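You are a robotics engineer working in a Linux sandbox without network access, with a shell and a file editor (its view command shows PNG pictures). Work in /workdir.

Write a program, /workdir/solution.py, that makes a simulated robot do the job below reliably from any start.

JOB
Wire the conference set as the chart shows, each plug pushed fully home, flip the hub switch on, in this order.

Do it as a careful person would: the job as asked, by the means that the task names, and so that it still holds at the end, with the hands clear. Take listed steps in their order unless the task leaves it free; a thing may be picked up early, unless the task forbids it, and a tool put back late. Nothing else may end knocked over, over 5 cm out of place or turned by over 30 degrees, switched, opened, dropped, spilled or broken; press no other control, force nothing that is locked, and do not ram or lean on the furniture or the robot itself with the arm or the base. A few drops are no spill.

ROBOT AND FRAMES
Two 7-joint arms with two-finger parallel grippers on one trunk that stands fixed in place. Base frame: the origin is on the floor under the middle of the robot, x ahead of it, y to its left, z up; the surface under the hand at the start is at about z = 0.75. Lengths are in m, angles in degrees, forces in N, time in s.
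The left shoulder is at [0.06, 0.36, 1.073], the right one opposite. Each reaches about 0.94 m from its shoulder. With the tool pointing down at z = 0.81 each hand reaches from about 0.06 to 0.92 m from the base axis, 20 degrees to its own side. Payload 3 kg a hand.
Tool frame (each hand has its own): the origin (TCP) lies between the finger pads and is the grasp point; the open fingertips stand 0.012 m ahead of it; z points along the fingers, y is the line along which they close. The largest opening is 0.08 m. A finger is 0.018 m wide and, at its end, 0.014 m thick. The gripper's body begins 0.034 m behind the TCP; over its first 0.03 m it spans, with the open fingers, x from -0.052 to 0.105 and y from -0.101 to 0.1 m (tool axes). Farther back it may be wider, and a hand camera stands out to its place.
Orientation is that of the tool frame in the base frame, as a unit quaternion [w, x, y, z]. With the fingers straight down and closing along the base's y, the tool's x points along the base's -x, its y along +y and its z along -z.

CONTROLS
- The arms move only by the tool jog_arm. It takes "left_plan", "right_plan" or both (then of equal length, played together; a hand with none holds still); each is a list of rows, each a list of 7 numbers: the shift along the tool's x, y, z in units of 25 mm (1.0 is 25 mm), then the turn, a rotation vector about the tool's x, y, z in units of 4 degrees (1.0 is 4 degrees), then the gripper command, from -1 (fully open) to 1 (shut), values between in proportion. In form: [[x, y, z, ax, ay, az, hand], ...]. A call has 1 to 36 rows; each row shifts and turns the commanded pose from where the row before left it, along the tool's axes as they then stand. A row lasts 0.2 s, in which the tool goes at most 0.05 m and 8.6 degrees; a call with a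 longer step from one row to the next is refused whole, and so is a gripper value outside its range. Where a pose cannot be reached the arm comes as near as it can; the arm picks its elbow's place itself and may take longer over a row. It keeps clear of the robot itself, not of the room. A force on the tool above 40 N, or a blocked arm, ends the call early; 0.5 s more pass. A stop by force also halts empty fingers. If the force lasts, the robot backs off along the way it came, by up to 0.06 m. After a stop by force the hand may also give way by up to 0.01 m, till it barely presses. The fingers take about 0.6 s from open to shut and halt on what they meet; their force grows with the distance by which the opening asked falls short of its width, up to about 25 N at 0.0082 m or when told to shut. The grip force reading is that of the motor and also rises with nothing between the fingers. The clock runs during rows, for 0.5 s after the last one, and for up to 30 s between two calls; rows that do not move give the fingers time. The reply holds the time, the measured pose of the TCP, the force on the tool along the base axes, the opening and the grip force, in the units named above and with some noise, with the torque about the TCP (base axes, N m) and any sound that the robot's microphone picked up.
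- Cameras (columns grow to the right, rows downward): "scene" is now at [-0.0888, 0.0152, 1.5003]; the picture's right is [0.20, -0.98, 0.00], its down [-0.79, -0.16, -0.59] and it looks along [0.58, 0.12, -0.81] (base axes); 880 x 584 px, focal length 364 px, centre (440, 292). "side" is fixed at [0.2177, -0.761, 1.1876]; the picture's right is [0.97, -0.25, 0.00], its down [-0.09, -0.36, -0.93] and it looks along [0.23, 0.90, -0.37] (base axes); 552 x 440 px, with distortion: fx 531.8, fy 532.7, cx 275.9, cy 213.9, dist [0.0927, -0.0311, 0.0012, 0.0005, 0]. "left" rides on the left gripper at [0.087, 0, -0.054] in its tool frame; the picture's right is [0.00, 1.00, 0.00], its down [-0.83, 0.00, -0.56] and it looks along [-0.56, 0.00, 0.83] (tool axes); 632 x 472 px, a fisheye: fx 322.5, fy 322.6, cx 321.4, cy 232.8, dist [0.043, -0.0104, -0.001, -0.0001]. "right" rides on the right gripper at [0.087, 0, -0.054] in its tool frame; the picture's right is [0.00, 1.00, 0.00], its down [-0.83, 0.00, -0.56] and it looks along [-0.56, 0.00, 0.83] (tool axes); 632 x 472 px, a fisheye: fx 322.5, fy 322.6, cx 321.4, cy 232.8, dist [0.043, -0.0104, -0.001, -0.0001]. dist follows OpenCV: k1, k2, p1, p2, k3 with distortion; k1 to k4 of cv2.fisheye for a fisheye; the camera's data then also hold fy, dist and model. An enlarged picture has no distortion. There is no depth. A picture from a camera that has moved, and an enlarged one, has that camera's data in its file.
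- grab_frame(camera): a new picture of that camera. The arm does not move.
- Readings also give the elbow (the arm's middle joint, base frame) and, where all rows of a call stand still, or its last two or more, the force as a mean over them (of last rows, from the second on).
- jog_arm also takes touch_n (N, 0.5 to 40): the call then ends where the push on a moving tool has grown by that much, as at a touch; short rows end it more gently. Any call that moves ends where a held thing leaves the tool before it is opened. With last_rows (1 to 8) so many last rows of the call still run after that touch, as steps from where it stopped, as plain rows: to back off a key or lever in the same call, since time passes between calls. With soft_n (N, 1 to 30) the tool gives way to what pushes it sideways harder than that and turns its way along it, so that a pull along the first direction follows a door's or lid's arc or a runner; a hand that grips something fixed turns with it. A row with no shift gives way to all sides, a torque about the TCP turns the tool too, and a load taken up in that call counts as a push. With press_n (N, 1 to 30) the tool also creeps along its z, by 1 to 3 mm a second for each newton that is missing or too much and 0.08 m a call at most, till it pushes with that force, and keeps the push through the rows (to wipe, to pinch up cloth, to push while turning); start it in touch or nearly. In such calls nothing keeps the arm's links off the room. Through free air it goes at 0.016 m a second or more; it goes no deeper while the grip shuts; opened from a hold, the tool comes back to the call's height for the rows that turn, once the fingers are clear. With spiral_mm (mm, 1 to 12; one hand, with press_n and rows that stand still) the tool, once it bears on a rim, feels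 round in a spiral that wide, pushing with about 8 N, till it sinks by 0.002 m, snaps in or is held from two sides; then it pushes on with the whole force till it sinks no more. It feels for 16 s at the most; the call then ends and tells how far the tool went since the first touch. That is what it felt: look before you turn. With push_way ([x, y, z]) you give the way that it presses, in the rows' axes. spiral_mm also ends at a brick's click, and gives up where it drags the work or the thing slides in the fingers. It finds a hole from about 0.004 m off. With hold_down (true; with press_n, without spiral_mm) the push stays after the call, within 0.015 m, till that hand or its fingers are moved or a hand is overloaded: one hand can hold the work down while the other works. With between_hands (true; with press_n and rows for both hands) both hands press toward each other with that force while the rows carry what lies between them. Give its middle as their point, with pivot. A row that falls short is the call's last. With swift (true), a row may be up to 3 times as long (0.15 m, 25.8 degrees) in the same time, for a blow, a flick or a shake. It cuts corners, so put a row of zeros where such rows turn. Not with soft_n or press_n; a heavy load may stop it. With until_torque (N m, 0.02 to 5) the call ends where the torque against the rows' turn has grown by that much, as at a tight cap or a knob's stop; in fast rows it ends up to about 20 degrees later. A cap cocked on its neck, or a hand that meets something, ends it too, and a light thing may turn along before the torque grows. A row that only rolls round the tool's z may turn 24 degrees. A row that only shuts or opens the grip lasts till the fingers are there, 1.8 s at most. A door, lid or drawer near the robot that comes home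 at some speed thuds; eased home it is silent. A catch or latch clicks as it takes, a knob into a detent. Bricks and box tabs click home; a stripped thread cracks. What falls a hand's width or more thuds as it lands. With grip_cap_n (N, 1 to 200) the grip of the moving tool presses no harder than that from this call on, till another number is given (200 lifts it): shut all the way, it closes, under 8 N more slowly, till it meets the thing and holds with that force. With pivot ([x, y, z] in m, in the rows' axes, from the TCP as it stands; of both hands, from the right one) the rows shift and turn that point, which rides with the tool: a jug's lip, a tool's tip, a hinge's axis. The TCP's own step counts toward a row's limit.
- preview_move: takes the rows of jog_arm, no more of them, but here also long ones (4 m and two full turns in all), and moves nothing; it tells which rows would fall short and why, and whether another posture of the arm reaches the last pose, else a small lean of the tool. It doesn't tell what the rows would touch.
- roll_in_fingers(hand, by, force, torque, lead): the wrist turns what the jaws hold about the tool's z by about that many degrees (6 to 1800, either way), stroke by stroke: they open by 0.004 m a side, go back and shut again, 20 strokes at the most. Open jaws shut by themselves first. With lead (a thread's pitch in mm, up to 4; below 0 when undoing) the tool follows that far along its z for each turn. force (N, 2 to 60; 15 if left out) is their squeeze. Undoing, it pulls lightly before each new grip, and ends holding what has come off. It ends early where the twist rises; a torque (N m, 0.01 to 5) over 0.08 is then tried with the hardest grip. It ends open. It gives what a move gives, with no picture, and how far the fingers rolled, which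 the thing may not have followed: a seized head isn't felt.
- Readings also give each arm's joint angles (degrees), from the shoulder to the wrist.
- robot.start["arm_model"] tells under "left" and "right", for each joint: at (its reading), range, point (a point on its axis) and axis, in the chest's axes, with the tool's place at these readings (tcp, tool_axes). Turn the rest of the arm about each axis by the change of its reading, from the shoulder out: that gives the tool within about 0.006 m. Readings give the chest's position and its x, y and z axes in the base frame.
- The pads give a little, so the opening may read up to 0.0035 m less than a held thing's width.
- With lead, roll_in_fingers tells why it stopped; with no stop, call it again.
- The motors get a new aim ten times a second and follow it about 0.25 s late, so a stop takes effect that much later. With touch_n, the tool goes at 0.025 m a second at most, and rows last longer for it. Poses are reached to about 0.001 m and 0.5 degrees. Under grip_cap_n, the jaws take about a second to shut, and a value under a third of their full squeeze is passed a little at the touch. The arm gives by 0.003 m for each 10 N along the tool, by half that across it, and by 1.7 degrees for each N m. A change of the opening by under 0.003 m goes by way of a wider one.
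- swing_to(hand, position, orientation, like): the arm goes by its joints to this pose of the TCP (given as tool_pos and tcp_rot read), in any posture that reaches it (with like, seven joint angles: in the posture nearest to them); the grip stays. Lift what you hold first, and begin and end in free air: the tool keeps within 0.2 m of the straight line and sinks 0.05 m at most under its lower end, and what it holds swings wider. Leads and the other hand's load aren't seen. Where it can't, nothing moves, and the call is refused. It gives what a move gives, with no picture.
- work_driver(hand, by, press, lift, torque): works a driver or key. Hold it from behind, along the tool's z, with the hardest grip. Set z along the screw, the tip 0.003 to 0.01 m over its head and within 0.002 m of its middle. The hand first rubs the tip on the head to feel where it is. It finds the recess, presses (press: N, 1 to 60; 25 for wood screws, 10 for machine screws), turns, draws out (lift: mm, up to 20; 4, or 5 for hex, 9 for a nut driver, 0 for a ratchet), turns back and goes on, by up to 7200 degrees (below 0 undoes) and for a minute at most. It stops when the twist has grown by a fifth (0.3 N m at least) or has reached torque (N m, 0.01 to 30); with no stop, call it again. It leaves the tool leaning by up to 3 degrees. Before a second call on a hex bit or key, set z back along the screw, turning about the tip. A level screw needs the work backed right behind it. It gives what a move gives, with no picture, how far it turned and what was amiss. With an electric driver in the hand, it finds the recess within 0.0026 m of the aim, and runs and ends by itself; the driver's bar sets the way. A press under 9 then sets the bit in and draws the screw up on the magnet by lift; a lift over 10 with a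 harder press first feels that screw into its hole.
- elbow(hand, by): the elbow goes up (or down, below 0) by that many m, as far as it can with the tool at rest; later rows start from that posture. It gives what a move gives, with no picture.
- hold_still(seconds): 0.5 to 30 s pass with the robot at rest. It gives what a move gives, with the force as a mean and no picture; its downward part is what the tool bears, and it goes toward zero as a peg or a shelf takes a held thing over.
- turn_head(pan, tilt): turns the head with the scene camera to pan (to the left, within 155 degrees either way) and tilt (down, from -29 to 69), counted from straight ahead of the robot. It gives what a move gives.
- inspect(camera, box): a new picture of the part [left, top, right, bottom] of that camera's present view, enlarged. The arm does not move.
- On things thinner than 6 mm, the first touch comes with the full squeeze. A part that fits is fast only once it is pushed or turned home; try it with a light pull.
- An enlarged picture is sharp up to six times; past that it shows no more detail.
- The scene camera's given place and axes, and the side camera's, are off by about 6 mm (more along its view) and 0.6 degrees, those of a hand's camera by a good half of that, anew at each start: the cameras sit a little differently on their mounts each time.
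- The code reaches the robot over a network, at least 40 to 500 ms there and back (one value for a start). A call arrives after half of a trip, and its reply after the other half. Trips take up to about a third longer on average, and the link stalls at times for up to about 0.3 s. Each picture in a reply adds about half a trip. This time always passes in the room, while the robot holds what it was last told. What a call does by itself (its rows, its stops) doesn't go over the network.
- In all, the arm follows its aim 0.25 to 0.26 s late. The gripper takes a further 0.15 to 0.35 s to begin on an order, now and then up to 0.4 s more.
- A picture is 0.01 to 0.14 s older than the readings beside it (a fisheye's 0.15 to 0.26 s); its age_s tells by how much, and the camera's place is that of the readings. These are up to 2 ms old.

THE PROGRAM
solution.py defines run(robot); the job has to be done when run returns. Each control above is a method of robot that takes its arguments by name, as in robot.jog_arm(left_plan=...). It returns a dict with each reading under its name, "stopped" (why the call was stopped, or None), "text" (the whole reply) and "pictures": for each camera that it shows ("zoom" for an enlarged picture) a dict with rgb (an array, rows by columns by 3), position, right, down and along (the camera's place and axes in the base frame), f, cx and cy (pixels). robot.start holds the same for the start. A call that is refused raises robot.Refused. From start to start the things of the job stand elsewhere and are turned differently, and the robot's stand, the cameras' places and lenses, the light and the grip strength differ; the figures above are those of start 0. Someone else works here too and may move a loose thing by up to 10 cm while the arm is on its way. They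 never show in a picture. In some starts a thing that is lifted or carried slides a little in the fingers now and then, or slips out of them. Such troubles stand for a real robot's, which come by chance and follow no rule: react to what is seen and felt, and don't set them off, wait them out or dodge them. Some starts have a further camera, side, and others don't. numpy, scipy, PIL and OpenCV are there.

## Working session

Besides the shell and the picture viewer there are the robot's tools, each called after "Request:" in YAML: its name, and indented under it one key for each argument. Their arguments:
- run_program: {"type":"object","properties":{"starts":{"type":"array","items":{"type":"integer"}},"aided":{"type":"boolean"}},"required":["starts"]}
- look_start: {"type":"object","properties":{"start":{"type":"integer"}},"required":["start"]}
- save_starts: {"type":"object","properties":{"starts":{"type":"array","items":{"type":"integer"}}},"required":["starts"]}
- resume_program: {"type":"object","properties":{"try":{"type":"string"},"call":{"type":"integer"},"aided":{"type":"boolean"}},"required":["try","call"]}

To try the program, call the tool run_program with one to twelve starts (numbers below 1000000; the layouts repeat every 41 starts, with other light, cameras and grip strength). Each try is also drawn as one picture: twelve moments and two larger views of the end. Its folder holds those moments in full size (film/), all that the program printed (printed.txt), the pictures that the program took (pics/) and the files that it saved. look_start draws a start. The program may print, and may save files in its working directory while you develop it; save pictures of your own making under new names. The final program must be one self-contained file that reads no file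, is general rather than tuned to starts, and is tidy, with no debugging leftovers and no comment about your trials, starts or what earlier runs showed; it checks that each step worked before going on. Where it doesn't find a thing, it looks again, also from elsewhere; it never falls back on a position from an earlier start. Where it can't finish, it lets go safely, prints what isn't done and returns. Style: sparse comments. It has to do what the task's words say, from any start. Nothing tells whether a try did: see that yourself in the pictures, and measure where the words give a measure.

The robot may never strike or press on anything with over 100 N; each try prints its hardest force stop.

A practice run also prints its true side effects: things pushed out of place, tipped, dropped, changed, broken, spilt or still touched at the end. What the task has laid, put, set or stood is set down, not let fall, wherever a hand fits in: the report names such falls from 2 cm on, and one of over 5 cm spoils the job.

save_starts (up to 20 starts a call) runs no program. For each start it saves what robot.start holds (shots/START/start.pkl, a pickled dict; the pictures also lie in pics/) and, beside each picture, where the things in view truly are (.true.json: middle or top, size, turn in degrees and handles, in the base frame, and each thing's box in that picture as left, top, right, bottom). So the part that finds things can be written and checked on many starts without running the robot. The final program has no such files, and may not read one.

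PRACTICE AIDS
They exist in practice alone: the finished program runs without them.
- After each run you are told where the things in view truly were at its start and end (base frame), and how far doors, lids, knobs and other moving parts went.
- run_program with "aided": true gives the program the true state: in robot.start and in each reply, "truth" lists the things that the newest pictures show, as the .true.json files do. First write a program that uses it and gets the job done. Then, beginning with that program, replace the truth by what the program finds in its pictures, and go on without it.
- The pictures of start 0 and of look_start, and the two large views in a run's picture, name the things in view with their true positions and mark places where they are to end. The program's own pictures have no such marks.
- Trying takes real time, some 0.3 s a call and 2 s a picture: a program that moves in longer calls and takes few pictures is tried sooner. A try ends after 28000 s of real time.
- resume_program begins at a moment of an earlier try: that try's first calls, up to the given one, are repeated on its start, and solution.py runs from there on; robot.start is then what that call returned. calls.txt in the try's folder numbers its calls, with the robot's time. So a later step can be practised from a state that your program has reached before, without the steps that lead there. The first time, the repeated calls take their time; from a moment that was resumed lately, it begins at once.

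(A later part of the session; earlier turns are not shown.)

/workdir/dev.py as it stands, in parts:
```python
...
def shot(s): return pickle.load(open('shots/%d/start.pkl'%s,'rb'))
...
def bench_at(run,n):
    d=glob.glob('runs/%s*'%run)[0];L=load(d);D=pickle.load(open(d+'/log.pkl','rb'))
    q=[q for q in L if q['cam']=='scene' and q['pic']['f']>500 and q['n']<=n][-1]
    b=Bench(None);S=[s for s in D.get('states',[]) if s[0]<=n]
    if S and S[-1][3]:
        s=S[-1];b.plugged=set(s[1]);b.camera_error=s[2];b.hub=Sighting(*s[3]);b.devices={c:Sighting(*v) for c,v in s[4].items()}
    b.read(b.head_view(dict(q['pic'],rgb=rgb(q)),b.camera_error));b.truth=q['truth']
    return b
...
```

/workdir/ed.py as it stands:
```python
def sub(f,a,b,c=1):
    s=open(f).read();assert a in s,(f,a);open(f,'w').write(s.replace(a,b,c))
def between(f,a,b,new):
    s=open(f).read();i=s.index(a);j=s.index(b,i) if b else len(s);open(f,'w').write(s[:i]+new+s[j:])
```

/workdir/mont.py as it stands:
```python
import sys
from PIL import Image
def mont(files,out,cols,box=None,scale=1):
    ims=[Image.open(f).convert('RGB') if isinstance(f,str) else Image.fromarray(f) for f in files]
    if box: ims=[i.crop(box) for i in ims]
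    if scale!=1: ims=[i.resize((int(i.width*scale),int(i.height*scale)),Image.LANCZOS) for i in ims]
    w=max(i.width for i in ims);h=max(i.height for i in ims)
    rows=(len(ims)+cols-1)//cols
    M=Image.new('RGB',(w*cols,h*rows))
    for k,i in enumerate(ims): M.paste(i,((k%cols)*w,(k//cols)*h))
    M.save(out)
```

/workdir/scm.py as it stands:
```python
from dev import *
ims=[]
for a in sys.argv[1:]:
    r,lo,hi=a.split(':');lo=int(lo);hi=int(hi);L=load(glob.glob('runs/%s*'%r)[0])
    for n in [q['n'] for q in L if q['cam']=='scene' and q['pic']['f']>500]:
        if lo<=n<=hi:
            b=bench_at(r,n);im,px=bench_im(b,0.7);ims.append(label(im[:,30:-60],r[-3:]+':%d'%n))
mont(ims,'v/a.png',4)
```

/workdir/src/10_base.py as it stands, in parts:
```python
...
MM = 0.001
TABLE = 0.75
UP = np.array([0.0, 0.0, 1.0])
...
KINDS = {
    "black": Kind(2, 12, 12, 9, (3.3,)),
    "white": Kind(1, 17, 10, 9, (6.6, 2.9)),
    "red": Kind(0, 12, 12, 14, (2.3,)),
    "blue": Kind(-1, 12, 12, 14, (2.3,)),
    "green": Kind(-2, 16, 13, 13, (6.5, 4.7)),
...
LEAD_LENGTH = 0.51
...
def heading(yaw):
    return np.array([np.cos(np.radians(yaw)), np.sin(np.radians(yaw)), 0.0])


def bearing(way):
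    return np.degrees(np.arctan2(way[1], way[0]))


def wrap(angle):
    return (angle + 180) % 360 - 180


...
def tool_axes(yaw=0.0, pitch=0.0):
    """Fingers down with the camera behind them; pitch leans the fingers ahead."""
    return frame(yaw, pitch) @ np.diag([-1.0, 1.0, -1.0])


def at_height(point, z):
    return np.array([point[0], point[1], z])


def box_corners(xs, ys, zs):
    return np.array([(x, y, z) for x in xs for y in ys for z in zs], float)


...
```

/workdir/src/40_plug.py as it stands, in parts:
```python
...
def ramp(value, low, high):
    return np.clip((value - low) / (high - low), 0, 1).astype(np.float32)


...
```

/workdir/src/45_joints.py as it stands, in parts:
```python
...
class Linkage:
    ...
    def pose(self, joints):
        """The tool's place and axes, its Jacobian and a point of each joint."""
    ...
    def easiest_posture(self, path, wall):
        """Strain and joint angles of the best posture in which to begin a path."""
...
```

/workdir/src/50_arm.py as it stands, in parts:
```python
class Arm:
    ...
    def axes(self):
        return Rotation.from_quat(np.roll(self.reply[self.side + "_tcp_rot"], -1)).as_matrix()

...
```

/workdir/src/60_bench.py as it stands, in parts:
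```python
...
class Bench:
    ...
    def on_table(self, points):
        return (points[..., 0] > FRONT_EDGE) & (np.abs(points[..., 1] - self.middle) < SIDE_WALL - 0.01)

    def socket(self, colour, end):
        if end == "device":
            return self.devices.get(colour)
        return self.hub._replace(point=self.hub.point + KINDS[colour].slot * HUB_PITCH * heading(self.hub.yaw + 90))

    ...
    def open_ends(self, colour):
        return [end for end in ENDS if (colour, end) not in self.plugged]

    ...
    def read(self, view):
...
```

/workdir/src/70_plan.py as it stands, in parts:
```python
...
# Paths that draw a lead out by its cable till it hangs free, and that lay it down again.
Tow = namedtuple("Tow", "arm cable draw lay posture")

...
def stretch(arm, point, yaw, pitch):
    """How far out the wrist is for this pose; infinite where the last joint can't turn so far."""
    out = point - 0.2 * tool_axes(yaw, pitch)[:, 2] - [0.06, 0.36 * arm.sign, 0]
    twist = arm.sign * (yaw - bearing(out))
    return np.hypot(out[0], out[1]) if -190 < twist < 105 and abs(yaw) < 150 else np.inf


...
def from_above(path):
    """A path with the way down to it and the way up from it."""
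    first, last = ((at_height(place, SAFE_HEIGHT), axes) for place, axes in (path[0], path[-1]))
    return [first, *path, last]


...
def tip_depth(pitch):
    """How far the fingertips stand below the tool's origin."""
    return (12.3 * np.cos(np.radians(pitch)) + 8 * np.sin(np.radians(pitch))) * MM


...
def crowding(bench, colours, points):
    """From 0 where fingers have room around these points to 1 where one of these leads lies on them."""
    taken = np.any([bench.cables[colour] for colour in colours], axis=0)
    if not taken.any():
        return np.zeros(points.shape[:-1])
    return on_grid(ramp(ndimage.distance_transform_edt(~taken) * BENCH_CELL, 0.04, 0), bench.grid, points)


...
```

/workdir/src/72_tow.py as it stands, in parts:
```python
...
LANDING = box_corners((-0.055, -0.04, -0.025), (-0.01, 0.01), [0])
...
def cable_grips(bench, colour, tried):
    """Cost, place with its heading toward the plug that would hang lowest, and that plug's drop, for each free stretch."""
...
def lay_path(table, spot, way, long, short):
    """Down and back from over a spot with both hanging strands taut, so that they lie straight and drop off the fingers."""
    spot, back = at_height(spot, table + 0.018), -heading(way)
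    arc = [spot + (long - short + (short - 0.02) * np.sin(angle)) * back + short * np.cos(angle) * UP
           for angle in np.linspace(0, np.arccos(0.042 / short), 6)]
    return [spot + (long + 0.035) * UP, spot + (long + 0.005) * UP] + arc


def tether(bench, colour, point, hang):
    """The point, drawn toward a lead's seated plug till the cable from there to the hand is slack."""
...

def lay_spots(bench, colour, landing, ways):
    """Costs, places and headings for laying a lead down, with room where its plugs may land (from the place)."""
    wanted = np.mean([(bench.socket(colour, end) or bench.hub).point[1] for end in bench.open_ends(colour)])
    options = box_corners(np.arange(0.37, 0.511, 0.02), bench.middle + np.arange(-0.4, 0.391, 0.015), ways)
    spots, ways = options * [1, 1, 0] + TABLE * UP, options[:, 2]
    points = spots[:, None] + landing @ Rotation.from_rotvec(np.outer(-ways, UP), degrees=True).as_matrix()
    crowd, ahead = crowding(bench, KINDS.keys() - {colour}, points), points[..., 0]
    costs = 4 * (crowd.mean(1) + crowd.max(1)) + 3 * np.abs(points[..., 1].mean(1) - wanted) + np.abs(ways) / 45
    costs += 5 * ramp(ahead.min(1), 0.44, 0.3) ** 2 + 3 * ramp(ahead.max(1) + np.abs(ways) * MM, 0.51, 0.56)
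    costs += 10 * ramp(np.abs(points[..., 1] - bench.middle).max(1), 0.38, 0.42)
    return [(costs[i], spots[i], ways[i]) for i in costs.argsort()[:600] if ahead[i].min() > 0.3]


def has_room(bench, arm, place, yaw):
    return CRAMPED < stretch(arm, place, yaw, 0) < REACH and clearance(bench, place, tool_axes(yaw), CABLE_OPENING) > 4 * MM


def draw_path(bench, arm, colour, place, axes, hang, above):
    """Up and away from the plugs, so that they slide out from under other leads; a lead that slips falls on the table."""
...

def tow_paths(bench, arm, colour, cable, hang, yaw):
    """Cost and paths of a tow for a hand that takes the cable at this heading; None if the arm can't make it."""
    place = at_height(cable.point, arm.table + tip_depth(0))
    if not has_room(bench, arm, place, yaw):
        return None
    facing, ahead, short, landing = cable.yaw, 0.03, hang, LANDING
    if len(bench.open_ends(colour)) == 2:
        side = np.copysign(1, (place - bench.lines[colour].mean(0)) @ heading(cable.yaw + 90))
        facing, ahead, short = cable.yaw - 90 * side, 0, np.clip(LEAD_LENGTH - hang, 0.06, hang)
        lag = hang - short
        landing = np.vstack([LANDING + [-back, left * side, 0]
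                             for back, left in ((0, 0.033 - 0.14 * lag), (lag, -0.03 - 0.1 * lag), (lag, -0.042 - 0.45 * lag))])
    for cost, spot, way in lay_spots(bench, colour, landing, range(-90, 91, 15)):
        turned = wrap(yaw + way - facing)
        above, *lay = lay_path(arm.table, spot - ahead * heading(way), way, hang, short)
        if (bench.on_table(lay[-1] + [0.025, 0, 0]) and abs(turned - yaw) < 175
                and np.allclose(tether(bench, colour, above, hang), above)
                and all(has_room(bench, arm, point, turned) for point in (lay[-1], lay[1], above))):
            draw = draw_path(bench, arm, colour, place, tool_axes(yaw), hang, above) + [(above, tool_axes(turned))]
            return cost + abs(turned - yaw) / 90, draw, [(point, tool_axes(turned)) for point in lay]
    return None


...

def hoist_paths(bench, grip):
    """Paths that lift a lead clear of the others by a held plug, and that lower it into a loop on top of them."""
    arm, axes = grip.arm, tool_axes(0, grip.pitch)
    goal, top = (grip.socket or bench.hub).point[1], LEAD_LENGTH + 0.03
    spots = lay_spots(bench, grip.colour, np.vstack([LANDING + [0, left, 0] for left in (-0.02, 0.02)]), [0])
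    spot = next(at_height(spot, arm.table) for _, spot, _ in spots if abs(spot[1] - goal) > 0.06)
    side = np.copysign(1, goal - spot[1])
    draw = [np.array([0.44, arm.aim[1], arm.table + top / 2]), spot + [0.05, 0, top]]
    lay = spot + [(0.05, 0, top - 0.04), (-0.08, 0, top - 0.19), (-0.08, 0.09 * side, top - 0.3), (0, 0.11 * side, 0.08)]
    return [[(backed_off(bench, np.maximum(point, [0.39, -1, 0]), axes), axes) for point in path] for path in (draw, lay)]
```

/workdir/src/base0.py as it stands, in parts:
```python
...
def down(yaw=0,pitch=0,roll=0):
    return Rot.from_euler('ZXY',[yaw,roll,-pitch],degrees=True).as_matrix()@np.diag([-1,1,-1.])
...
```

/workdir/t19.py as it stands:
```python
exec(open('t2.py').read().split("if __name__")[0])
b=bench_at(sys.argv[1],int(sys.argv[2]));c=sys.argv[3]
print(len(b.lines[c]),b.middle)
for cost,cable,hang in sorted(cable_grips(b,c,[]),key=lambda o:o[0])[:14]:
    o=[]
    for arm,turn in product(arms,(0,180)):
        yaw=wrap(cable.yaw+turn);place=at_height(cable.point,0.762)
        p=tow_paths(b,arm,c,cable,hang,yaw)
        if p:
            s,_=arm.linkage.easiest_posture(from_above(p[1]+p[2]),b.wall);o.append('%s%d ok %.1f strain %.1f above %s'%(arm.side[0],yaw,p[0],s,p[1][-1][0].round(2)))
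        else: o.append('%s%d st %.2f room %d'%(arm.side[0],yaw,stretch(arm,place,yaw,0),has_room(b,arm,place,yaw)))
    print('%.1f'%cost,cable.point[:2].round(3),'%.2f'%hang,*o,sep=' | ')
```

View /workdir/v/a.png

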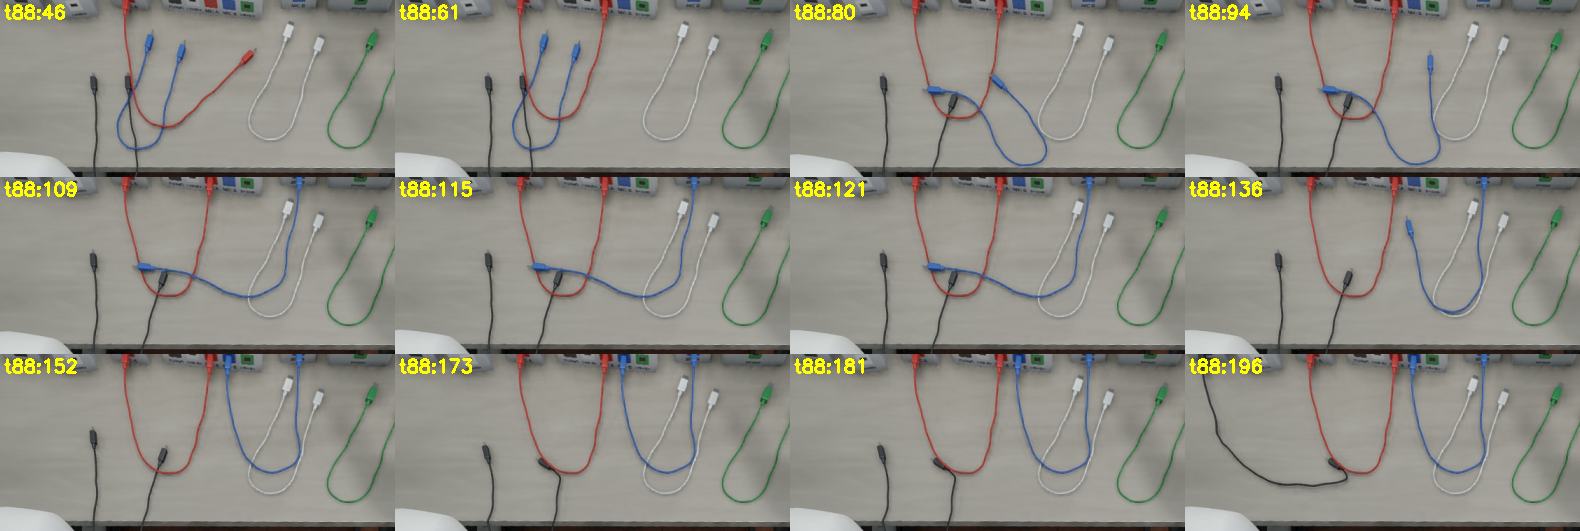

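```bash
cd /workdir && python t19.py 036_start88 213 black; cat t2.py | head -30; python - <<'E'
from dev import *
S=shot(0);print(np.array(S['arm_model']['left']['range']).tolist(),np.array(S['arm_model']['right']['range']).tolist())
E
cat src/65_trace.py
```

```text
95 0.11464886711782335
0.7 | [0.334 0.248] | 0.08 | l-79 st 0.30 room 0 | l100 st inf room 0 | r-79 st inf room 0 | r100 ok 1.5 strain inf above [0.45 0.2  0.88]
0.8 | [0.332 0.258] | 0.09 | l-81 st 0.29 room 0 | l98 st inf room 0 | r-81 st inf room 0 | r98 ok 1.5 strain inf above [0.45 0.2  0.89]
1.0 | [0.331 0.268] | 0.10 | l-80 st 0.29 room 0 | l99 st inf room 0 | r-80 st inf room 0 | r99 ok 1.5 strain inf above [0.45 0.2  0.9 ]
1.1 | [0.329 0.278] | 0.11 | l-81 st 0.28 room 0 | l98 st inf room 0 | r-81 st inf room 0 | r98 ok 3.1 strain inf above [0.47 0.22 0.91]
1.2 | [0.328 0.288] | 0.12 | l-85 st 0.28 room 0 | l94 st inf room 0 | r-85 st inf room 0 | r94 st 0.70 room 1
1.3 | [0.328 0.298] | 0.13 | l-93 st 0.27 room 0 | l86 st 0.27 room 0 | r-93 st inf room 0 | r86 st 0.71 room 1
1.4 | [0.329 0.307] | 0.14 | l-96 st 0.27 room 0 | l83 st 0.27 room 0 | r-96 st inf room 0 | r83 st 0.72 room 1
1.6 | [0.33  0.317] | 0.15 | l-93 st 0.27 room 0 | l86 st 0.27 room 0 | r-93 st inf room 0 | r86 st 0.73 room 1
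1.7 | [0.33  0.327] | 0.16 | l-90 st 0.27 room 0 | l89 st 0.27 room 0 | r-90 st inf room 0 | r89 st 0.74 room 1
1.8 | [0.33  0.337] | 0.17 | l-90 st 0.27 room 0 | l89 st 0.27 room 0 | r-90 st inf room 0 | r89 st 0.75 room 1
1.9 | [0.33  0.347] | 0.18 | l-91 st 0.27 room 0 | l88 st 0.27 room 0 | r-91 st inf room 0 | r88 st 0.76 room 1
2.0 | [0.33  0.357] | 0.19 | l-95 st 0.27 room 0 | l84 st 0.27 room 0 | r-95 st inf room 0 | r84 st 0.77 room 1
2.2 | [0.332 0.367] | 0.20 | l-100 st 0.27 room 0 | l79 st 0.27 room 0 | r-100 st inf room 0 | r79 st 0.78 room 1
2.3 | [0.334 0.377] | 0.21 | l-104 st 0.27 room 0 | l75 st 0.27 room 0 | r-104 st inf room 0 | r75 st 0.79 room 0
exec(open('dev.py').read())
S=shot(2)
class FR: start=S
def mkbench(mid=0.013,x=0.59):
    b=Bench(None);b.hub=Sighting(np.array([x,mid,0.782]),0,1)
    for c,y in dict(black=.39,white=.29,red=.18,blue=-.17,green=-.31).items(): b.devices[c]=Sighting(np.array([x,mid+y,0.782]),0,1)
    b.lines={c:np.empty((0,3)) for c in KINDS}
    return b
arms=[Arm(FR,'left'),Arm(FR,'right')]
if __name__=='__main__':
  for c,end,pts in (('green','device',product((0.40,0.44,0.5),(-0.35,-0.25,-0.15))),('white','device',product((0.40,0.52),(-0.2,-0.05,0.1))),('green','hub',product((0.40,0.52),(-0.3,))),('blue','device',product((0.40,0.52),(0.3,0.1)))):
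    for x,y in pts:
        o=[];t=time.time()
        for yaw in (-35,-10,10,35):
            b=mkbench();g=best_grip(b,arms,c,Sighting(np.array([x,y,0.756]),yaw,1),end,Counter())
            o.append('None' if g is None else '%s p%d t%d %s %.2f %s'%(g.arm.side[0],g.pitch,g.style[3],'S' if g.socket else 'tow' if g.hold is None else 'relay',g.arm.linkage.ease(g.posture,route(b,g),0.53),g.posture[[0,2,4,5]].round().astype(int)))
        print(c,end,x,y,*o,'%.1fs'%(time.time()-t),sep=' | ')
[[-164.0, 164.0], [-99.0, 99.0], [-164.0, 164.0], [6.0, 174.0], [-164.0, 164.0], [-33.0, 179.0], [-209.0, 119.0]] [[-164.0, 164.0], [-99.0, 99.0], [-164.0, 164.0], [6.0, 174.0], [-164.0, 164.0], [-33.0, 179.0], [-209.0, 119.0]]

def grid_graph(cost):
    """Joins each cell to its eight neighbours."""
    nodes = np.arange(cost.size).reshape(cost.shape)
    first, second = np.hstack([[a.ravel(), b.ravel()] for a, b in (
        (nodes[1:], nodes[:-1]), (nodes[:, 1:], nodes[:, :-1]),
        (nodes[1:, 1:], nodes[:-1, :-1]), (nodes[1:, :-1], nodes[:-1, 1:]))])
    lengths = np.hypot(*np.subtract(np.divmod(first, cost.shape[1]), np.divmod(second, cost.shape[1])))
    return coo_matrix((lengths * (cost.flat[first] + cost.flat[second]) / 2, (first, second)), (cost.size,) * 2).tocsr()


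def shortest_way(graph, start, end):
    before, nodes = dijkstra(graph, False, end, return_predecessors=True)[1], [start]
    while nodes[-1] != end:
        nodes.append(before[nodes[-1]])
    return nodes


def way_round(cost, start, bend, end):
    """Out to the bend of a loop along one strand, and back along the other."""
    out = shortest_way(grid_graph(cost), start, bend)
    used = np.zeros(cost.shape, bool)
    used.flat[out] = True
    return out + shortest_way(grid_graph(cost * (1 + 3 * ndimage.binary_dilation(used, iterations=2))), bend, end)


def trace_lead(bench, colour):
    """Points along a lead, from a loose plug to its other end; none if it isn't seen."""
    points, share = bench.grid[::2, ::2], (bench.shares[colour] * bench.cables[colour])[::2, ::2]
    own = share.ravel() > 0.4
    if own.sum() < 20:
        return np.empty((0, 3))
    unseen = ~(bench.on_table(points) & bench.view.shows(points))
    toll = np.where(unseen, 1, np.where(sum(bench.cables.values())[::2, ::2], 5, 30))
    cost = 2 * BENCH_CELL * (1 + toll * ramp(share, 0.6, 0.1))
    graph, points = grid_graph(cost), points.reshape(-1, 3)

    def farthest(sources, limit):
        distance = dijkstra(graph, False, sources, min_only=True)
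        return np.where(own & (distance < limit), distance, -1).argmax()

    known = [plug.point for plug in bench.loose[colour]]
    known += [bench.view.slide_to(bench.socket(*port).point - [0.05, 0, 0], points[0, 2])
              for port in sorted(bench.plugged) if port[0] == colour]
    ends = [(np.linalg.norm(points - point, axis=1) + ~own).argmin() for point in known]
    while len(ends) < 2:
        ends.insert(0, farthest(ends or [ndimage.uniform_filter(share, 25).argmax()], 1.7 * LEAD_LENGTH))
    nodes = shortest_way(graph, *ends)
    if len(nodes) * 2 * BENCH_CELL < LEAD_LENGTH / 2:
        nodes = way_round(cost, ends[0], farthest(ends, 0.85 * LEAD_LENGTH), ends[1])
        for plug in bench.loose[colour][:len(nodes) > 60]:
            nodes = min(nodes, nodes[::-1], key=lambda way: np.abs((points[way[:30]] - plug.point) @ heading(plug.yaw + 90)).sum())
    line = ndimage.gaussian_filter1d(points[nodes], 2.5, axis=0, mode="nearest")
    run = np.r_[0, np.cumsum(np.linalg.norm(np.diff(line, axis=0), axis=1))]
    return np.column_stack([np.interp(np.arange(0, run[-1], TRACE_STEP), run, axis) for axis in line.T])


def facing_away(plug, line):
    """A plug points away from its cable."""
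    backward = len(line) > 12 and (line[6:12].mean(0) - plug.point) @ heading(plug.yaw) > 0.02
    return plug._replace(yaw=wrap(plug.yaw + 180 * backward))
```

```bash
cd /workdir && for d in runs/03[0-6]*; do awk -v d=${d:5} '/push_in \[/{p=$0} /pin_is_in \[/{if(!f){print d, p; print "     ", $0}; f=!f} /> pin_is_in/{f=0}' $d/trace.txt; done | sed -E 's/ +/ /g; s/push_in|pin_is_in//; s/w 0.0[0-9]*//; s/#([0-9]+) [0-9.]+/#\1/' | paste - - | cut -c1-200
```

```text
030_start86 #102 l  [552.8 58. 794.3] F [4.4, 0.1, -1.1]  touch	 #103 l  [551.5 58. 796.2] F [-1.4, 0.2, 1.0]  touch
030_start86 #196 r  [546.4 -17.2 791.3] F [-0.3, -1.4, 0.7]  touch	 #197 r  [545.3 -17. 797.9] F [-0.2, -0.2, -0.6]  
030_start86 #205 r  [547.2 -20.4 791.6] F [-2.0, -0.4, -0.2]  touch	 #206 r  [546.1 -20.1 797.5] F [0.1, -0.5, -0.6]  
030_start86 #210 r  [549. -20.2 795.1] F [-1.1, 0.4, 0.6]  touch	 #211 r  [547.6 -20.2 801.7] F [-0.3, -0.1, -0.9]  
030_start86 #215 r  [550.3 -21.8 792.6] F [0.1, 0.9, 0.2]  touch	 #216 r  [549. -22.3 799. ] F [-0.1, 0.4, 0.3]  
030_start86 #220 r  [552.9 -17.8 792.5] F [-0.6, -0.2, 0.2]  touch	 #221 r  [551.2 -18.1 798.6] F [-0.7, -0.3, -0.7]  
030_start86 #225 r  [558.2 -18.6 786.9] F [-0.1, 0.2, 0.5]  touch	 #226 r  [556.9 -18.8 792.1] F [0.9, -0.1, -0.2]  
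030_start86 #230 r  [569.1 -18.3 798.1] F [-0.9, 0.6, 0.0]  touch	 #231 r  [567.6 -19.4 804.1] F [0.6, -0.6, 0.4]  
030_start86 #253 r  [565.9 -11. 789.5] F [-0.3, -0.1, -0.1]  touch	 #254 r  [565.1 -11.3 795.4] F [-1.1, -0.5, -0.2]  
030_start86 #262 r  [568.7 -11.8 789.4] F [0.3, -0.5, -0.9]  touch	 #263 r  [567.8 -10.8 795.5] F [-0.3, -0.1, -0.5]  
030_start86 #267 r  [575.1 -11. 792.2] F [-0.4, -0.1, -0.8]  touch	 #268 r  [574. -10.3 799.6] F [0.4, -0.4, -0.6]  
030_start86 #272 r  [582.4 -12.7 787.6] F [-2.8, -1.3, 1.7]  touch	 #273 r  [582.6 -12.7 793.1] F [-0.2, 0.4, 0.0]  
030_start86 #277 r  [583. -8.8 791.1] F [-1.3, -1.2, 0.4]  touch	 #278 r  [582.4 -8.8 796.6] F [-1.0, -0.6, 0.6]  
030_start86 #282 r  [583. -11. 787.5] F [-1.2, 0.4, 0.6]  touch	 #283 r  [582.6 -10.8 793. ] F [-0.7, 1.1, -0.4]  
030_start86 #287 r  [583.4 -11.2 795.3] F [-2.0, 0.0, 1.6]  touch	 #288 r  [583. -11.5 801.5] F [0.6, -0.2, 0.2]  
032_start44 #23 l  [559.5 12.1 789.8] F [-1.0, 0.6, 0.4]  touch	 #24 l  [558.3 12.1 794.4] F [0.2, -1.1, -0.4]  
032_start44 #27 l  [559.6 13. 788.4] F [-1.7, 0.5, -1.0]  touch	 #28 l  [558.8 13.7 795.4] F [0.0, 0.1, 1.2]  
032_start44 #31 l  [568.8 12.7 787.9] F [1.7, -0.8, -1.1]  touch	 #32 l  [568. 12.9 788.4] F [-2.1, 1.8, 1.6]  touch
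032_start44 #53 r  [567.7 48.7 790.2] F [-0.8, -0.9, -0.6]  touch	 #54 r  [567.4 49.8 797.2] F [-0.1, -0.7, -0.5]  
032_start44 #57 r  [569.4 51.4 788.1] F [0.8, -1.0, 0.4]  touch	 #58 r  [568.4 51.4 788.1] F [1.1, 0.4, -1.7]  touch
033_start127 #111 l  [568.7 59.1 793.4] F [2.0, -1.3, 0.2]  touch	 #112 l  [568.4 59.1 793.2] F [0.0, 1.0, -0.1]  touch
033_start127 #135 r  [571.5 -53.8 786.6] F [-0.7, -1.7, -0.3]  touch	 #136 r  [570. -53.2 786.8] F [-2.4, -1.8, 0.0]  touch
033_start93 #178 l  [556. 294.5 793.3] F [-0.2, 0.2, -0.3]  touch	 #179 l  [556. 293.7 798.9] F [0.2, -0.3, 0.2]  
035_start101 #73 l  [ 557.8 -157.8 792.1] F [-2.9, 0.8, 0.3]  touch	 #74 l  [ 557.3 -156.2 797.6] F [-0.7, 0.0, -2.6]  
035_start101 #113 l  [554.2 388.4 788.1] F [3.4, -0.5, -1.0]  touch	 #114 l  [552.2 387.9 793.2] F [2.1, 0.0, -4.3]  
035_start101 #147 l  [562.6 421.8 793.2] F [-2.4, 1.1, 3.5]  touch	 #148 l  [562.8 421.1 797.3] F [0.1, -0.6, -0.7]  
035_start101 #170 l  [556.3 421.5 789.8] F [-1.5, 0.7, 1.3]  touch	 #171 l  [555.7 420.9 794.8] F [0.5, -0.8, 0.1]  
035_start83 #156 l  [562. 94.6 791.7] F [3.4, -0.9, -1.7]  touch	 #157 l  [561.7 94.6 791.8] F [-0.3, -0.1, 0.1]  touch
035_start89 #134 l  [554.2 59.5 787.4] F [1.9, 1.0, 0.6]  touch	 #135 l  [554. 59.7 787.3] F [0.8, -0.1, 0.5]  touch
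035_start89 #236 r  [571.6 -18.5 787.9] F [0.2, 0.2, -3.2]  touch	 #237 r  [571.2 -18.7 787.9] F [-1.0, -0.5, -0.9]  touch
035_start89 #258 r  [ 566.3 -161. 788.5] F [-1.3, -2.1, 0.3]  touch	 #259 r  [ 565.4 -160. 793.5] F [0.2, 0.7, -4.5]  
036_start100 #89 l  [ 549.6 -170.4 792.5] F [-1.8, -1.0, 0.7]  touch	 #90 l  [ 548.9 -170. 797.9] F [0.3, -0.9, -0.1]  
036_start100 #130 l  [ 549.8 -171.4 792.8] F [-2.1, 0.0, -0.3]  touch	 #131 l  [ 548.3 -170.9 798.7] F [0.3, -0.1, 0.0]  
036_start100 #223 l  [572.2 399.1 788.8] F [2.1, 0.4, -3.5]  touch	 #224 l  [570.4 399.1 794.8] F [0.8, -0.3, -4.9]  
036_start100 #277 r  [567.3 50.4 791.9] F [-1.8, 0.6, -0.2]  touch	 #278 r  [567.6 49.3 794.8] F [-0.7, -0.4, 2.2]  touch
036_start84 #116 l  [555.2 55.6 792.2] F [0.0, -1.9, -0.6]  touch	 #117 l  [555.1 55.7 792.2] F [0.0, -1.1, -0.7]  touch
036_start85 #116 r  [571.6 -63. 791.8] F [1.6, 0.0, 0.4]  touch	 #117 r  [570.7 -63.1 791.7] F [-2.0, 0.4, 0.8]  touch
036_start88 #24 l  [563.4 301. 789.1] F [-4.3, -1.6, -0.5]  touch	 #25 l  [563.7 301.3 792.2] F [-3.0, -0.2, -4.0]  
036_start90 #141 r  [ 560. -306.1 794.8] F [0.7, -0.5, -0.1]  touch	 #142 r  [ 560. -306.1 795.4] F [-0.8, 0.9, 0.1]  touch
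036_start99 #102 l  [556.1 55.4 794.6] F [1.9, -0.6, 0.1]  touch	 #103 l  [555.9 55.5 794.6] F [0.0, -0.3, 0.9]  touch
```

```bash
cd /workdir && cat runs/036_start100*/printed.txt; grep -n "best_tow\|pull_out" runs/036_start100*/trace.txt | grep "best_tow\|touch" | sed -E 's/ +/ /g' | cut -c1-210; python scm.py 036_start100:95:330
```

```text
18:red in | 34:red in | 58:pull-blu 69:blu~relay lay_down 84:blu .FAIL | lay_down 108:blu in | 125:blu .FAIL | lay_down 154:pull-blu-FAIL 170:pull-blu-FAIL 186:pull-blu 201:pull-blu-FAIL 208:blu- 218:bla .in | push_by_boot 240:bla in | 256:whi in | 272:whi .in | push_by_boot whi25/6.7 press_home 303:whi- ABORT
clock 579.1 calls 303
47: > best_tow blue Tow(r [(285, 272, 762, -3), (292, 292, 852, -3), (332, 232, 1032, -3), (490, -29, 1103, 45), (295, 167, 810, 45)])
170: > best_tow blue Tow(l [(424, -22, 762, -3), (404, 4, 814, -3), (404, 0, 918, -3), (444, -29, 976, -150), (316, -103, 810, -150)])
179:#151 299.4 l pull_out [421.7 -15.5 775.1] F [2.1, -0.6, -1.1] w 0.0025 touch
188: > best_tow blue Tow(l [(400, -14, 762, 12), (360, -7, 825, 12), (378, -14, 949, 12), (455, -25, 1011, -120), (363, -184, 810, -120)])
197:#167 326.9 l pull_out [397.2 -13.7 769.5] F [3.0, -0.9, 0.2] w 0.0026 touch
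206: > best_tow blue Tow(l [(474, -46, 762, 43), (453, -63, 804, 43), (453, -62, 886, 43), (460, -44, 941, 0), (348, -44, 810, 0)])
223: > best_tow blue Tow(r [(358, 29, 762, 21), (325, 50, 816, 21), (341, 60, 924, 21), (449, 52, 983, 135), (339, 162, 810, 135)])
232:#198 388.0 r pull_out [349.4 35.2 779.6] F [2.7, -1.3, -0.2] w 0.0027 touch
```

View /workdir/v/a.png

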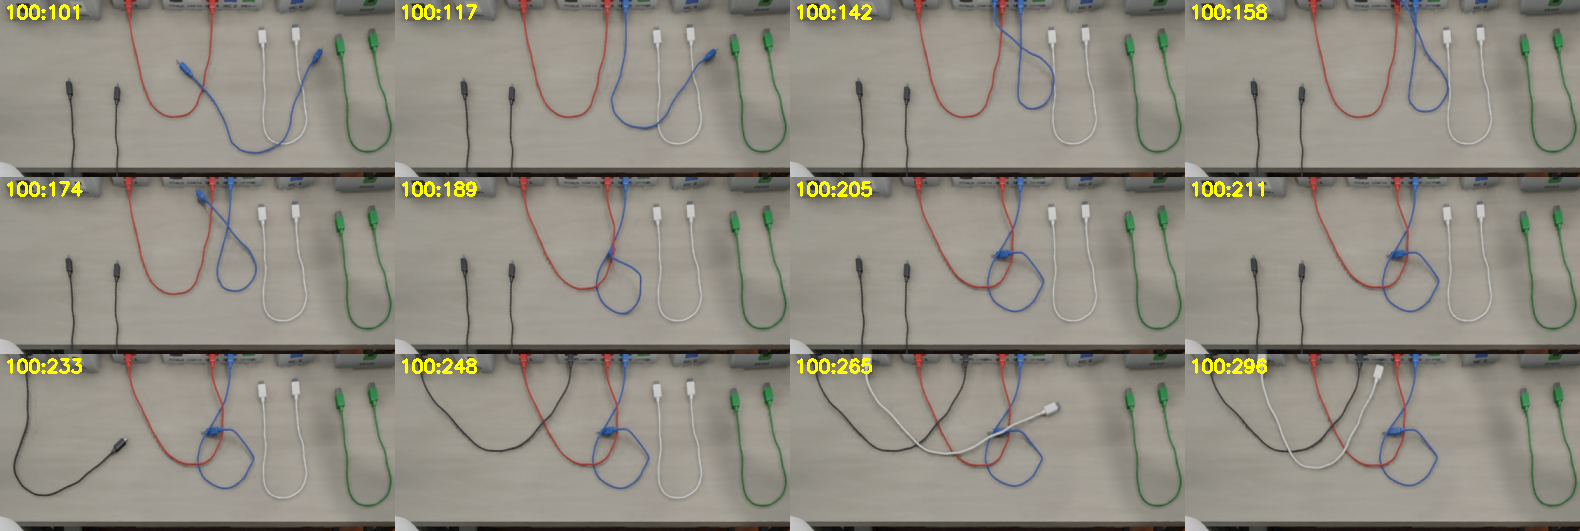

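```bash
cd /workdir && cp -r src src_036 && python - <<'E'
from ed import *
# loop direction
sub('src/65_trace.py','''def trace_lead(''','''def straight_through(line):
    """Where a lead meets itself it runs straight on, so its loop may go round the other way."""
    gaps = np.linalg.norm(line[:, None] - line, axis=2) + np.tri(len(line), k=30)
    meetings = np.argwhere(gaps < gaps.min() + 4 * MM)
    i, j = meetings[len(meetings) // 2]
    before, first, last, after = (line[np.clip(k + far, 0, len(line) - 1)] - line[k] for k in (i, j) for far in (-14, 14))
    if gaps.min() < 7 * MM and (before - after) @ (first - last) > 0.01 ** 2:
        return np.vstack([line[:i], line[i:j][::-1], line[j:]])
    return line


def trace_lead(''')
sub('src/65_trace.py','gaussian_filter1d(points[nodes],','gaussian_filter1d(straight_through(points[nodes]),')
# several lay headings
between('src/72_tow.py','def lay_spots','def has_room','''def lay_spots(bench, colour, landing, ways):
    """For each heading, costs and places for laying a lead down with room where its plugs may land (from the place)."""
    wanted = np.mean([(bench.socket(colour, end) or bench.hub).point[1] for end in bench.open_ends(colour)])
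    options = box_corners(np.arange(0.37, 0.511, 0.02), bench.middle + np.arange(-0.4, 0.391, 0.015), ways)
    spots, turns = options * [1, 1, 0] + TABLE * UP, options[:, 2]
    points = spots[:, None] + landing @ Rotation.from_rotvec(np.outer(-turns, UP), degrees=True).as_matrix()
    crowd, ahead = crowding(bench, KINDS.keys() - {colour}, points), points[..., 0]
    costs = 4 * (crowd.mean(1) + crowd.max(1)) + 3 * np.abs(points[..., 1].mean(1) - wanted) + np.abs(turns) / 45
    costs += 5 * ramp(ahead.min(1), 0.44, 0.3) ** 2 + 3 * ramp(ahead.max(1) + np.abs(turns) * MM, 0.51, 0.56)
    costs += 10 * ramp(np.abs(points[..., 1] - bench.middle).max(1), 0.38, 0.42)
    order = [i for i in costs.argsort() if ahead[i].min() > 0.3]
    return {way: [(costs[i], spots[i]) for i in order if turns[i] == way][:60] for way in ways}


''')
between('src/72_tow.py','def tow_paths','def hoist_paths','''def tows(bench, arm, colour, cable, hang, yaw):
    """Cost and tow for each heading in which a hand that takes the cable so can lay the lead down."""
    place = at_height(cable.point, arm.table + tip_depth(0))
    if not has_room(bench, arm, place, yaw):
        return
    facing, ahead, short, landing = cable.yaw, 0.03, hang, LANDING
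    if len(bench.open_ends(colour)) == 2:
        side = np.copysign(1, (place - bench.lines[colour].mean(0)) @ heading(cable.yaw + 90))
        facing, ahead, short = cable.yaw - 90 * side, 0, np.clip(LEAD_LENGTH - hang, 0.06, hang)
        lag = hang - short
        landing = np.vstack([LANDING + [-back, left * side, 0]
                             for back, left in ((0, 0.033 - 0.14 * lag), (lag, -0.03 - 0.1 * lag), (lag, -0.042 - 0.45 * lag))])
    ways = [way for way in range(-90, 91, 15) if abs(yaw + wrap(way - facing)) < 150]
    for way, spots in lay_spots(bench, colour, landing, ways).items():
        turned = yaw + wrap(way - facing)
        for cost, spot in spots:
            above, *lay = lay_path(arm.table, spot - ahead * heading(way), way, hang, short)
            if (bench.on_table(lay[-1] + [0.025, 0, 0]) and np.allclose(tether(bench, colour, above, hang), above)
                    and all(has_room(bench, arm, point, turned) for point in (lay[-1], lay[1], above))):
                draw = draw_path(bench, arm, colour, place, tool_axes(yaw), hang, above) + [(above, tool_axes(turned))]
                yield cost + abs(turned - yaw) / 90, Tow(arm, cable, draw, [(point, tool_axes(turned)) for point in lay])
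                break


def best_tow(bench, arms, colour, tried):
    best, least = None, np.inf
    for grip_cost, cable, hang in sorted(cable_grips(bench, colour, tried), key=lambda option: option[0]):
        options = [(grip_cost + cost, tow) for arm, turn in product(arms, (0, 180)) if grip_cost < least - 1.5
                   for cost, tow in tows(bench, arm, colour, cable, hang, wrap(cable.yaw + turn))]
        for cost, tow in sorted(options, key=lambda option: option[0]):
            if cost < least - 0.5:
                strain, posture = tow.arm.linkage.easiest_posture(from_above(tow.draw + tow.lay), bench.wall)
                if cost + strain < least:
                    best, least = tow._replace(posture=posture), cost + strain
    return best


''')
sub('src/72_tow.py','''for left in (-0.02, 0.02)]), [0])
    spot = next(at_height(spot, arm.table) for _, spot, _ in spots if abs(spot[1] - goal) > 0.06)''','''for left in (-0.02, 0.02)]), [0])[0]
    spot = at_height(min(spots, key=lambda option: option[0] + 5 * (abs(option[1][1] - goal) < 0.06))[1], arm.table)''')
sub('src/70_plan.py','"arm cable draw lay posture")','"arm cable draw lay posture", defaults=[None])')
E
cat > t21.py <<'E'
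exec(open('t2.py').read().split("if __name__")[0])
import re
from multiprocessing import Pool
def brief(x): return None if x is None else '%s %s'%(x.arm.side[0],[(*(p*1000).round().astype(int).tolist()[:2],round(bearing(-a[:,0]))) for p,a in x.draw[:1]+x.draw[-1:]+x.lay[-1:]])
def job(a):
    d,n,c,old=a;b=bench_at(d[5:],n);t=time.process_time();r=best_tow(b,arms,c,[])
    P=re.findall(r'\((-?\d+), (-?\d+), \d+, (-?\d+)\)',old)
    return '%s:%d %s %.1fs'%(d[14:],n,c,time.process_time()-t),brief(r),old[4:5],[tuple(map(int,P[k])) for k in(0,3)] if P else None
if __name__=='__main__':
    J=[]
    for d in sorted(glob.glob('runs/'+sys.argv[1]+'*')):
        for l in open(d+'/trace.txt'):
            if '> bench' in l: n=int(l.split()[2])
            if '> best_tow' in l: J.append((d,n,l.split()[2],l.split(None,3)[3]))
    cv2.setNumThreads(1)
    for r in Pool(4).imap(job,J): print(*r)
E
OMP_NUM_THREADS=1 python t21.py 036 | sed 's/, /,/g'
```

```text
100:42 blue 2.2s r [(275,272,2),(470,-14,45),(282,175,45)] r [(285,272,-3),(490,-29,45)]
100:142 blue 2.8s r [(404,-23,12),(435,-48,120),(371,62,120)] l [(424,-22,-3),(444,-29,-150)]
100:158 blue 2.6s r [(410,-14,-3),(464,-44,150),(296,53,150)] l [(400,-14,12),(455,-25,-120)]
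100:174 blue 0.7s l [(474,-46,43),(460,-44,0),(348,-44,0)] l [(474,-46,43),(460,-44,0)]
100:189 blue 2.6s l [(368,-60,-8),(464,76,-150),(329,-2,-150)] r [(358,29,21),(449,52,135)]
84:157 blue 2.7s r [(263,94,141),(510,-171,75),(284,-110,75)] r [(263,94,141),(510,-171,75)]
84:193 blue 0.5s l [(266,-100,-104),(510,-186,-90),(276,-186,-90)] l [(266,-100,-104),(510,-186,-90)]
85:141 blue 3.6s r [(272,152,106),(450,-56,60),(236,67,60)] r [(302,207,20),(510,-161,60)]
87:135 blue 3.3s l [(288,47,16),(490,-184,-45),(291,-383,-45)] l [(298,51,23),(490,-169,-45)]
88:61 blue 1.2s r [(310,232,139),(490,240,135),(286,36,135)] r [(311,232,140),(490,240,135)]
88:121 blue 0.4s r [(408,197,84),(480,75,0),(434,75,0)] r [(408,197,84),(480,75,0)]
88:152 black 2.2s r [(267,369,2),(490,225,60),(249,364,60)] r [(267,369,2),(490,225,60)]
88:212 black 0.2s r [(334,245,102),(464,195,150),(425,217,150)] 
 None
88:213 black 1.4s None 
 None
90:99 white 0.6s l [(453,-22,-73),(480,267,0),(437,267,0)] l [(453,-22,-73),(480,267,0)]
90:167 blue 2.1s r [(271,250,5),(510,-153,60),(271,-15,60)] r [(281,249,-6),(490,-183,45)]
95:98 white 0.7s r [(319,111,56),(510,-80,90),(273,-80,90)] r [(319,111,56),(510,-80,90)]
95:128 white 2.0s l [(269,-125,17),(490,-35,-45),(288,-238,-45)] r [(274,-43,4),(510,-215,60)]
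95:207 blue 2.9s l [(269,80,-69),(510,-186,-90),(273,-186,-90)] l [(269,80,-69),(510,-186,-90)]
99:143 blue 2.9s r [(267,212,89),(450,-68,45),(281,101,45)] r [(267,212,89),(450,-68,45)]
```

```bash
cd /workdir && cat > t19.py <<'E'
exec(open('t2.py').read().split("if __name__")[0])
b=bench_at(sys.argv[1],int(sys.argv[2]));c=sys.argv[3]
print(len(b.lines[c]),b.middle)
for cost,cable,hang in sorted(cable_grips(b,c,[]),key=lambda o:o[0])[:6]:
    o=[]
    for arm,turn in product(arms,(0,180)):
        yaw=wrap(cable.yaw+turn);place=at_height(cable.point,0.762)
        o.append('%s%d st %.2f room %d'%(arm.side[0],yaw,stretch(arm,place,yaw,0),has_room(b,arm,place,yaw)))
        for k,t in tows(b,arm,c,cable,hang,yaw):
            s,j=arm.linkage.easiest_posture(from_above(t.draw+t.lay),b.wall);s0,j0=arm.linkage.easiest_posture(from_above(t.draw[:1]),b.wall);o.append('%.1f %d s%.1f/%.1f'%(k,bearing(-t.lay[0][1][:,0]),s,s0))
    print('%.1f'%cost,cable.point[:2].round(3),'%.2f'%hang,*o,j0.round(),sep=' | ')
E
python t19.py 036_start88 213 black
```

```text
95 0.11464886711782335
0.7 | [0.334 0.248] | 0.08 | l-79 st 0.30 room 0 | l100 st inf room 0 | r-79 st inf room 0 | r100 st 0.67 room 1 | 3.5 89 sinf/inf | 2.8 105 sinf/inf | 2.4 119 sinf/inf | 1.5 135 sinf/inf | [ 144.   82. -104.  140.   61.  101.  223.]
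0.8 | [0.332 0.258] | 0.09 | l-81 st 0.29 room 0 | l98 st inf room 0 | r-81 st inf room 0 | r98 st 0.68 room 1 | 3.5 89 sinf/inf | 2.8 104 sinf/inf | 2.4 119 sinf/inf | 1.5 134 sinf/inf | 1.3 149 sinf/inf | [ 144.   83. -105.  141.   60.  102.  220.]
1.0 | [0.331 0.268] | 0.10 | l-80 st 0.29 room 0 | l99 st inf room 0 | r-80 st inf room 0 | r99 st 0.68 room 1 | 5.1 90 sinf/inf | 4.0 105 sinf/inf | 2.7 120 sinf/inf | 1.5 135 sinf/inf | [ 145.   84. -105.  142.   60.  103.  219.]
1.1 | [0.329 0.278] | 0.11 | l-81 st 0.28 room 0 | l98 st inf room 0 | r-81 st inf room 0 | r98 st 0.69 room 1 | 5.2 89 sinf/inf | 3.1 134 sinf/inf | 1.4 149 sinf/inf | [ 145.   85. -105.  143.   60.  103.  217.]
1.2 | [0.328 0.288] | 0.12 | l-85 st 0.28 room 0 | l94 st inf room 0 | r-85 st inf room 0 | r94 st 0.70 room 1 | [ 145.   85. -105.  143.   60.  103.  217.]
1.3 | [0.328 0.298] | 0.13 | l-93 st 0.27 room 0 | l86 st 0.27 room 0 | r-93 st inf room 0 | r86 st 0.71 room 1 | [ 145.   85. -105.  143.   60.  103.  217.]
```

```bash
cd /workdir && python - <<'E'
exec(open('t2.py').read().split("if __name__")[0])
for a in arms:
    print(a.side,a.linkage.points[0],a.linkage.axes[0],a.linkage.axes[6])
    for j in ([0,20,0,130,0,30,0],[40,20,0,130,0,30,0],[0,20,0,130,0,30,40],[0,20,0,130,40,0,0],[0,0,40,130,0,50,0]):
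        p,R,_,_=a.linkage.pose(np.array(j,float));print('  ',j,p.round(3),'out %.0f yaw %.0f'%(bearing(p-a.linkage.points[0]),bearing(-R[:,0])))
E
```

```text
left [0.06 0.36 0.  ] [ 0.  0. -1.] [-0.0001  0.      1.    ]
   [0, 20, 0, 130, 0, 30, 0] [0.597 0.36  0.843] out -0 yaw -0
   [40, 20, 0, 130, 0, 30, 0] [0.471 0.015 0.843] out -40 yaw -40
   [0, 20, 0, 130, 0, 30, 40] [0.597 0.36  0.843] out -0 yaw 40
   [0, 20, 0, 130, 40, 0, 0] [0.671 0.417 0.905] out 5 yaw 44
   [0, 0, 40, 130, 0, 50, 0] [0.457 0.027 0.998] out -40 yaw -40
right [ 0.06 -0.36  0.  ] [0. 0. 1.] [-0.0001  0.     -1.    ]
   [0, 20, 0, 130, 0, 30, 0] [ 0.597 -0.36   0.843] out 0 yaw 0
   [40, 20, 0, 130, 0, 30, 0] [ 0.472 -0.015  0.843] out 40 yaw 40
   [0, 20, 0, 130, 0, 30, 40] [ 0.597 -0.36   0.843] out 0 yaw -40
   [0, 20, 0, 130, 40, 0, 0] [ 0.671 -0.416  0.905] out -5 yaw -44
   [0, 0, 40, 130, 0, 50, 0] [ 0.457 -0.027  0.998] out 40 yaw 40
```

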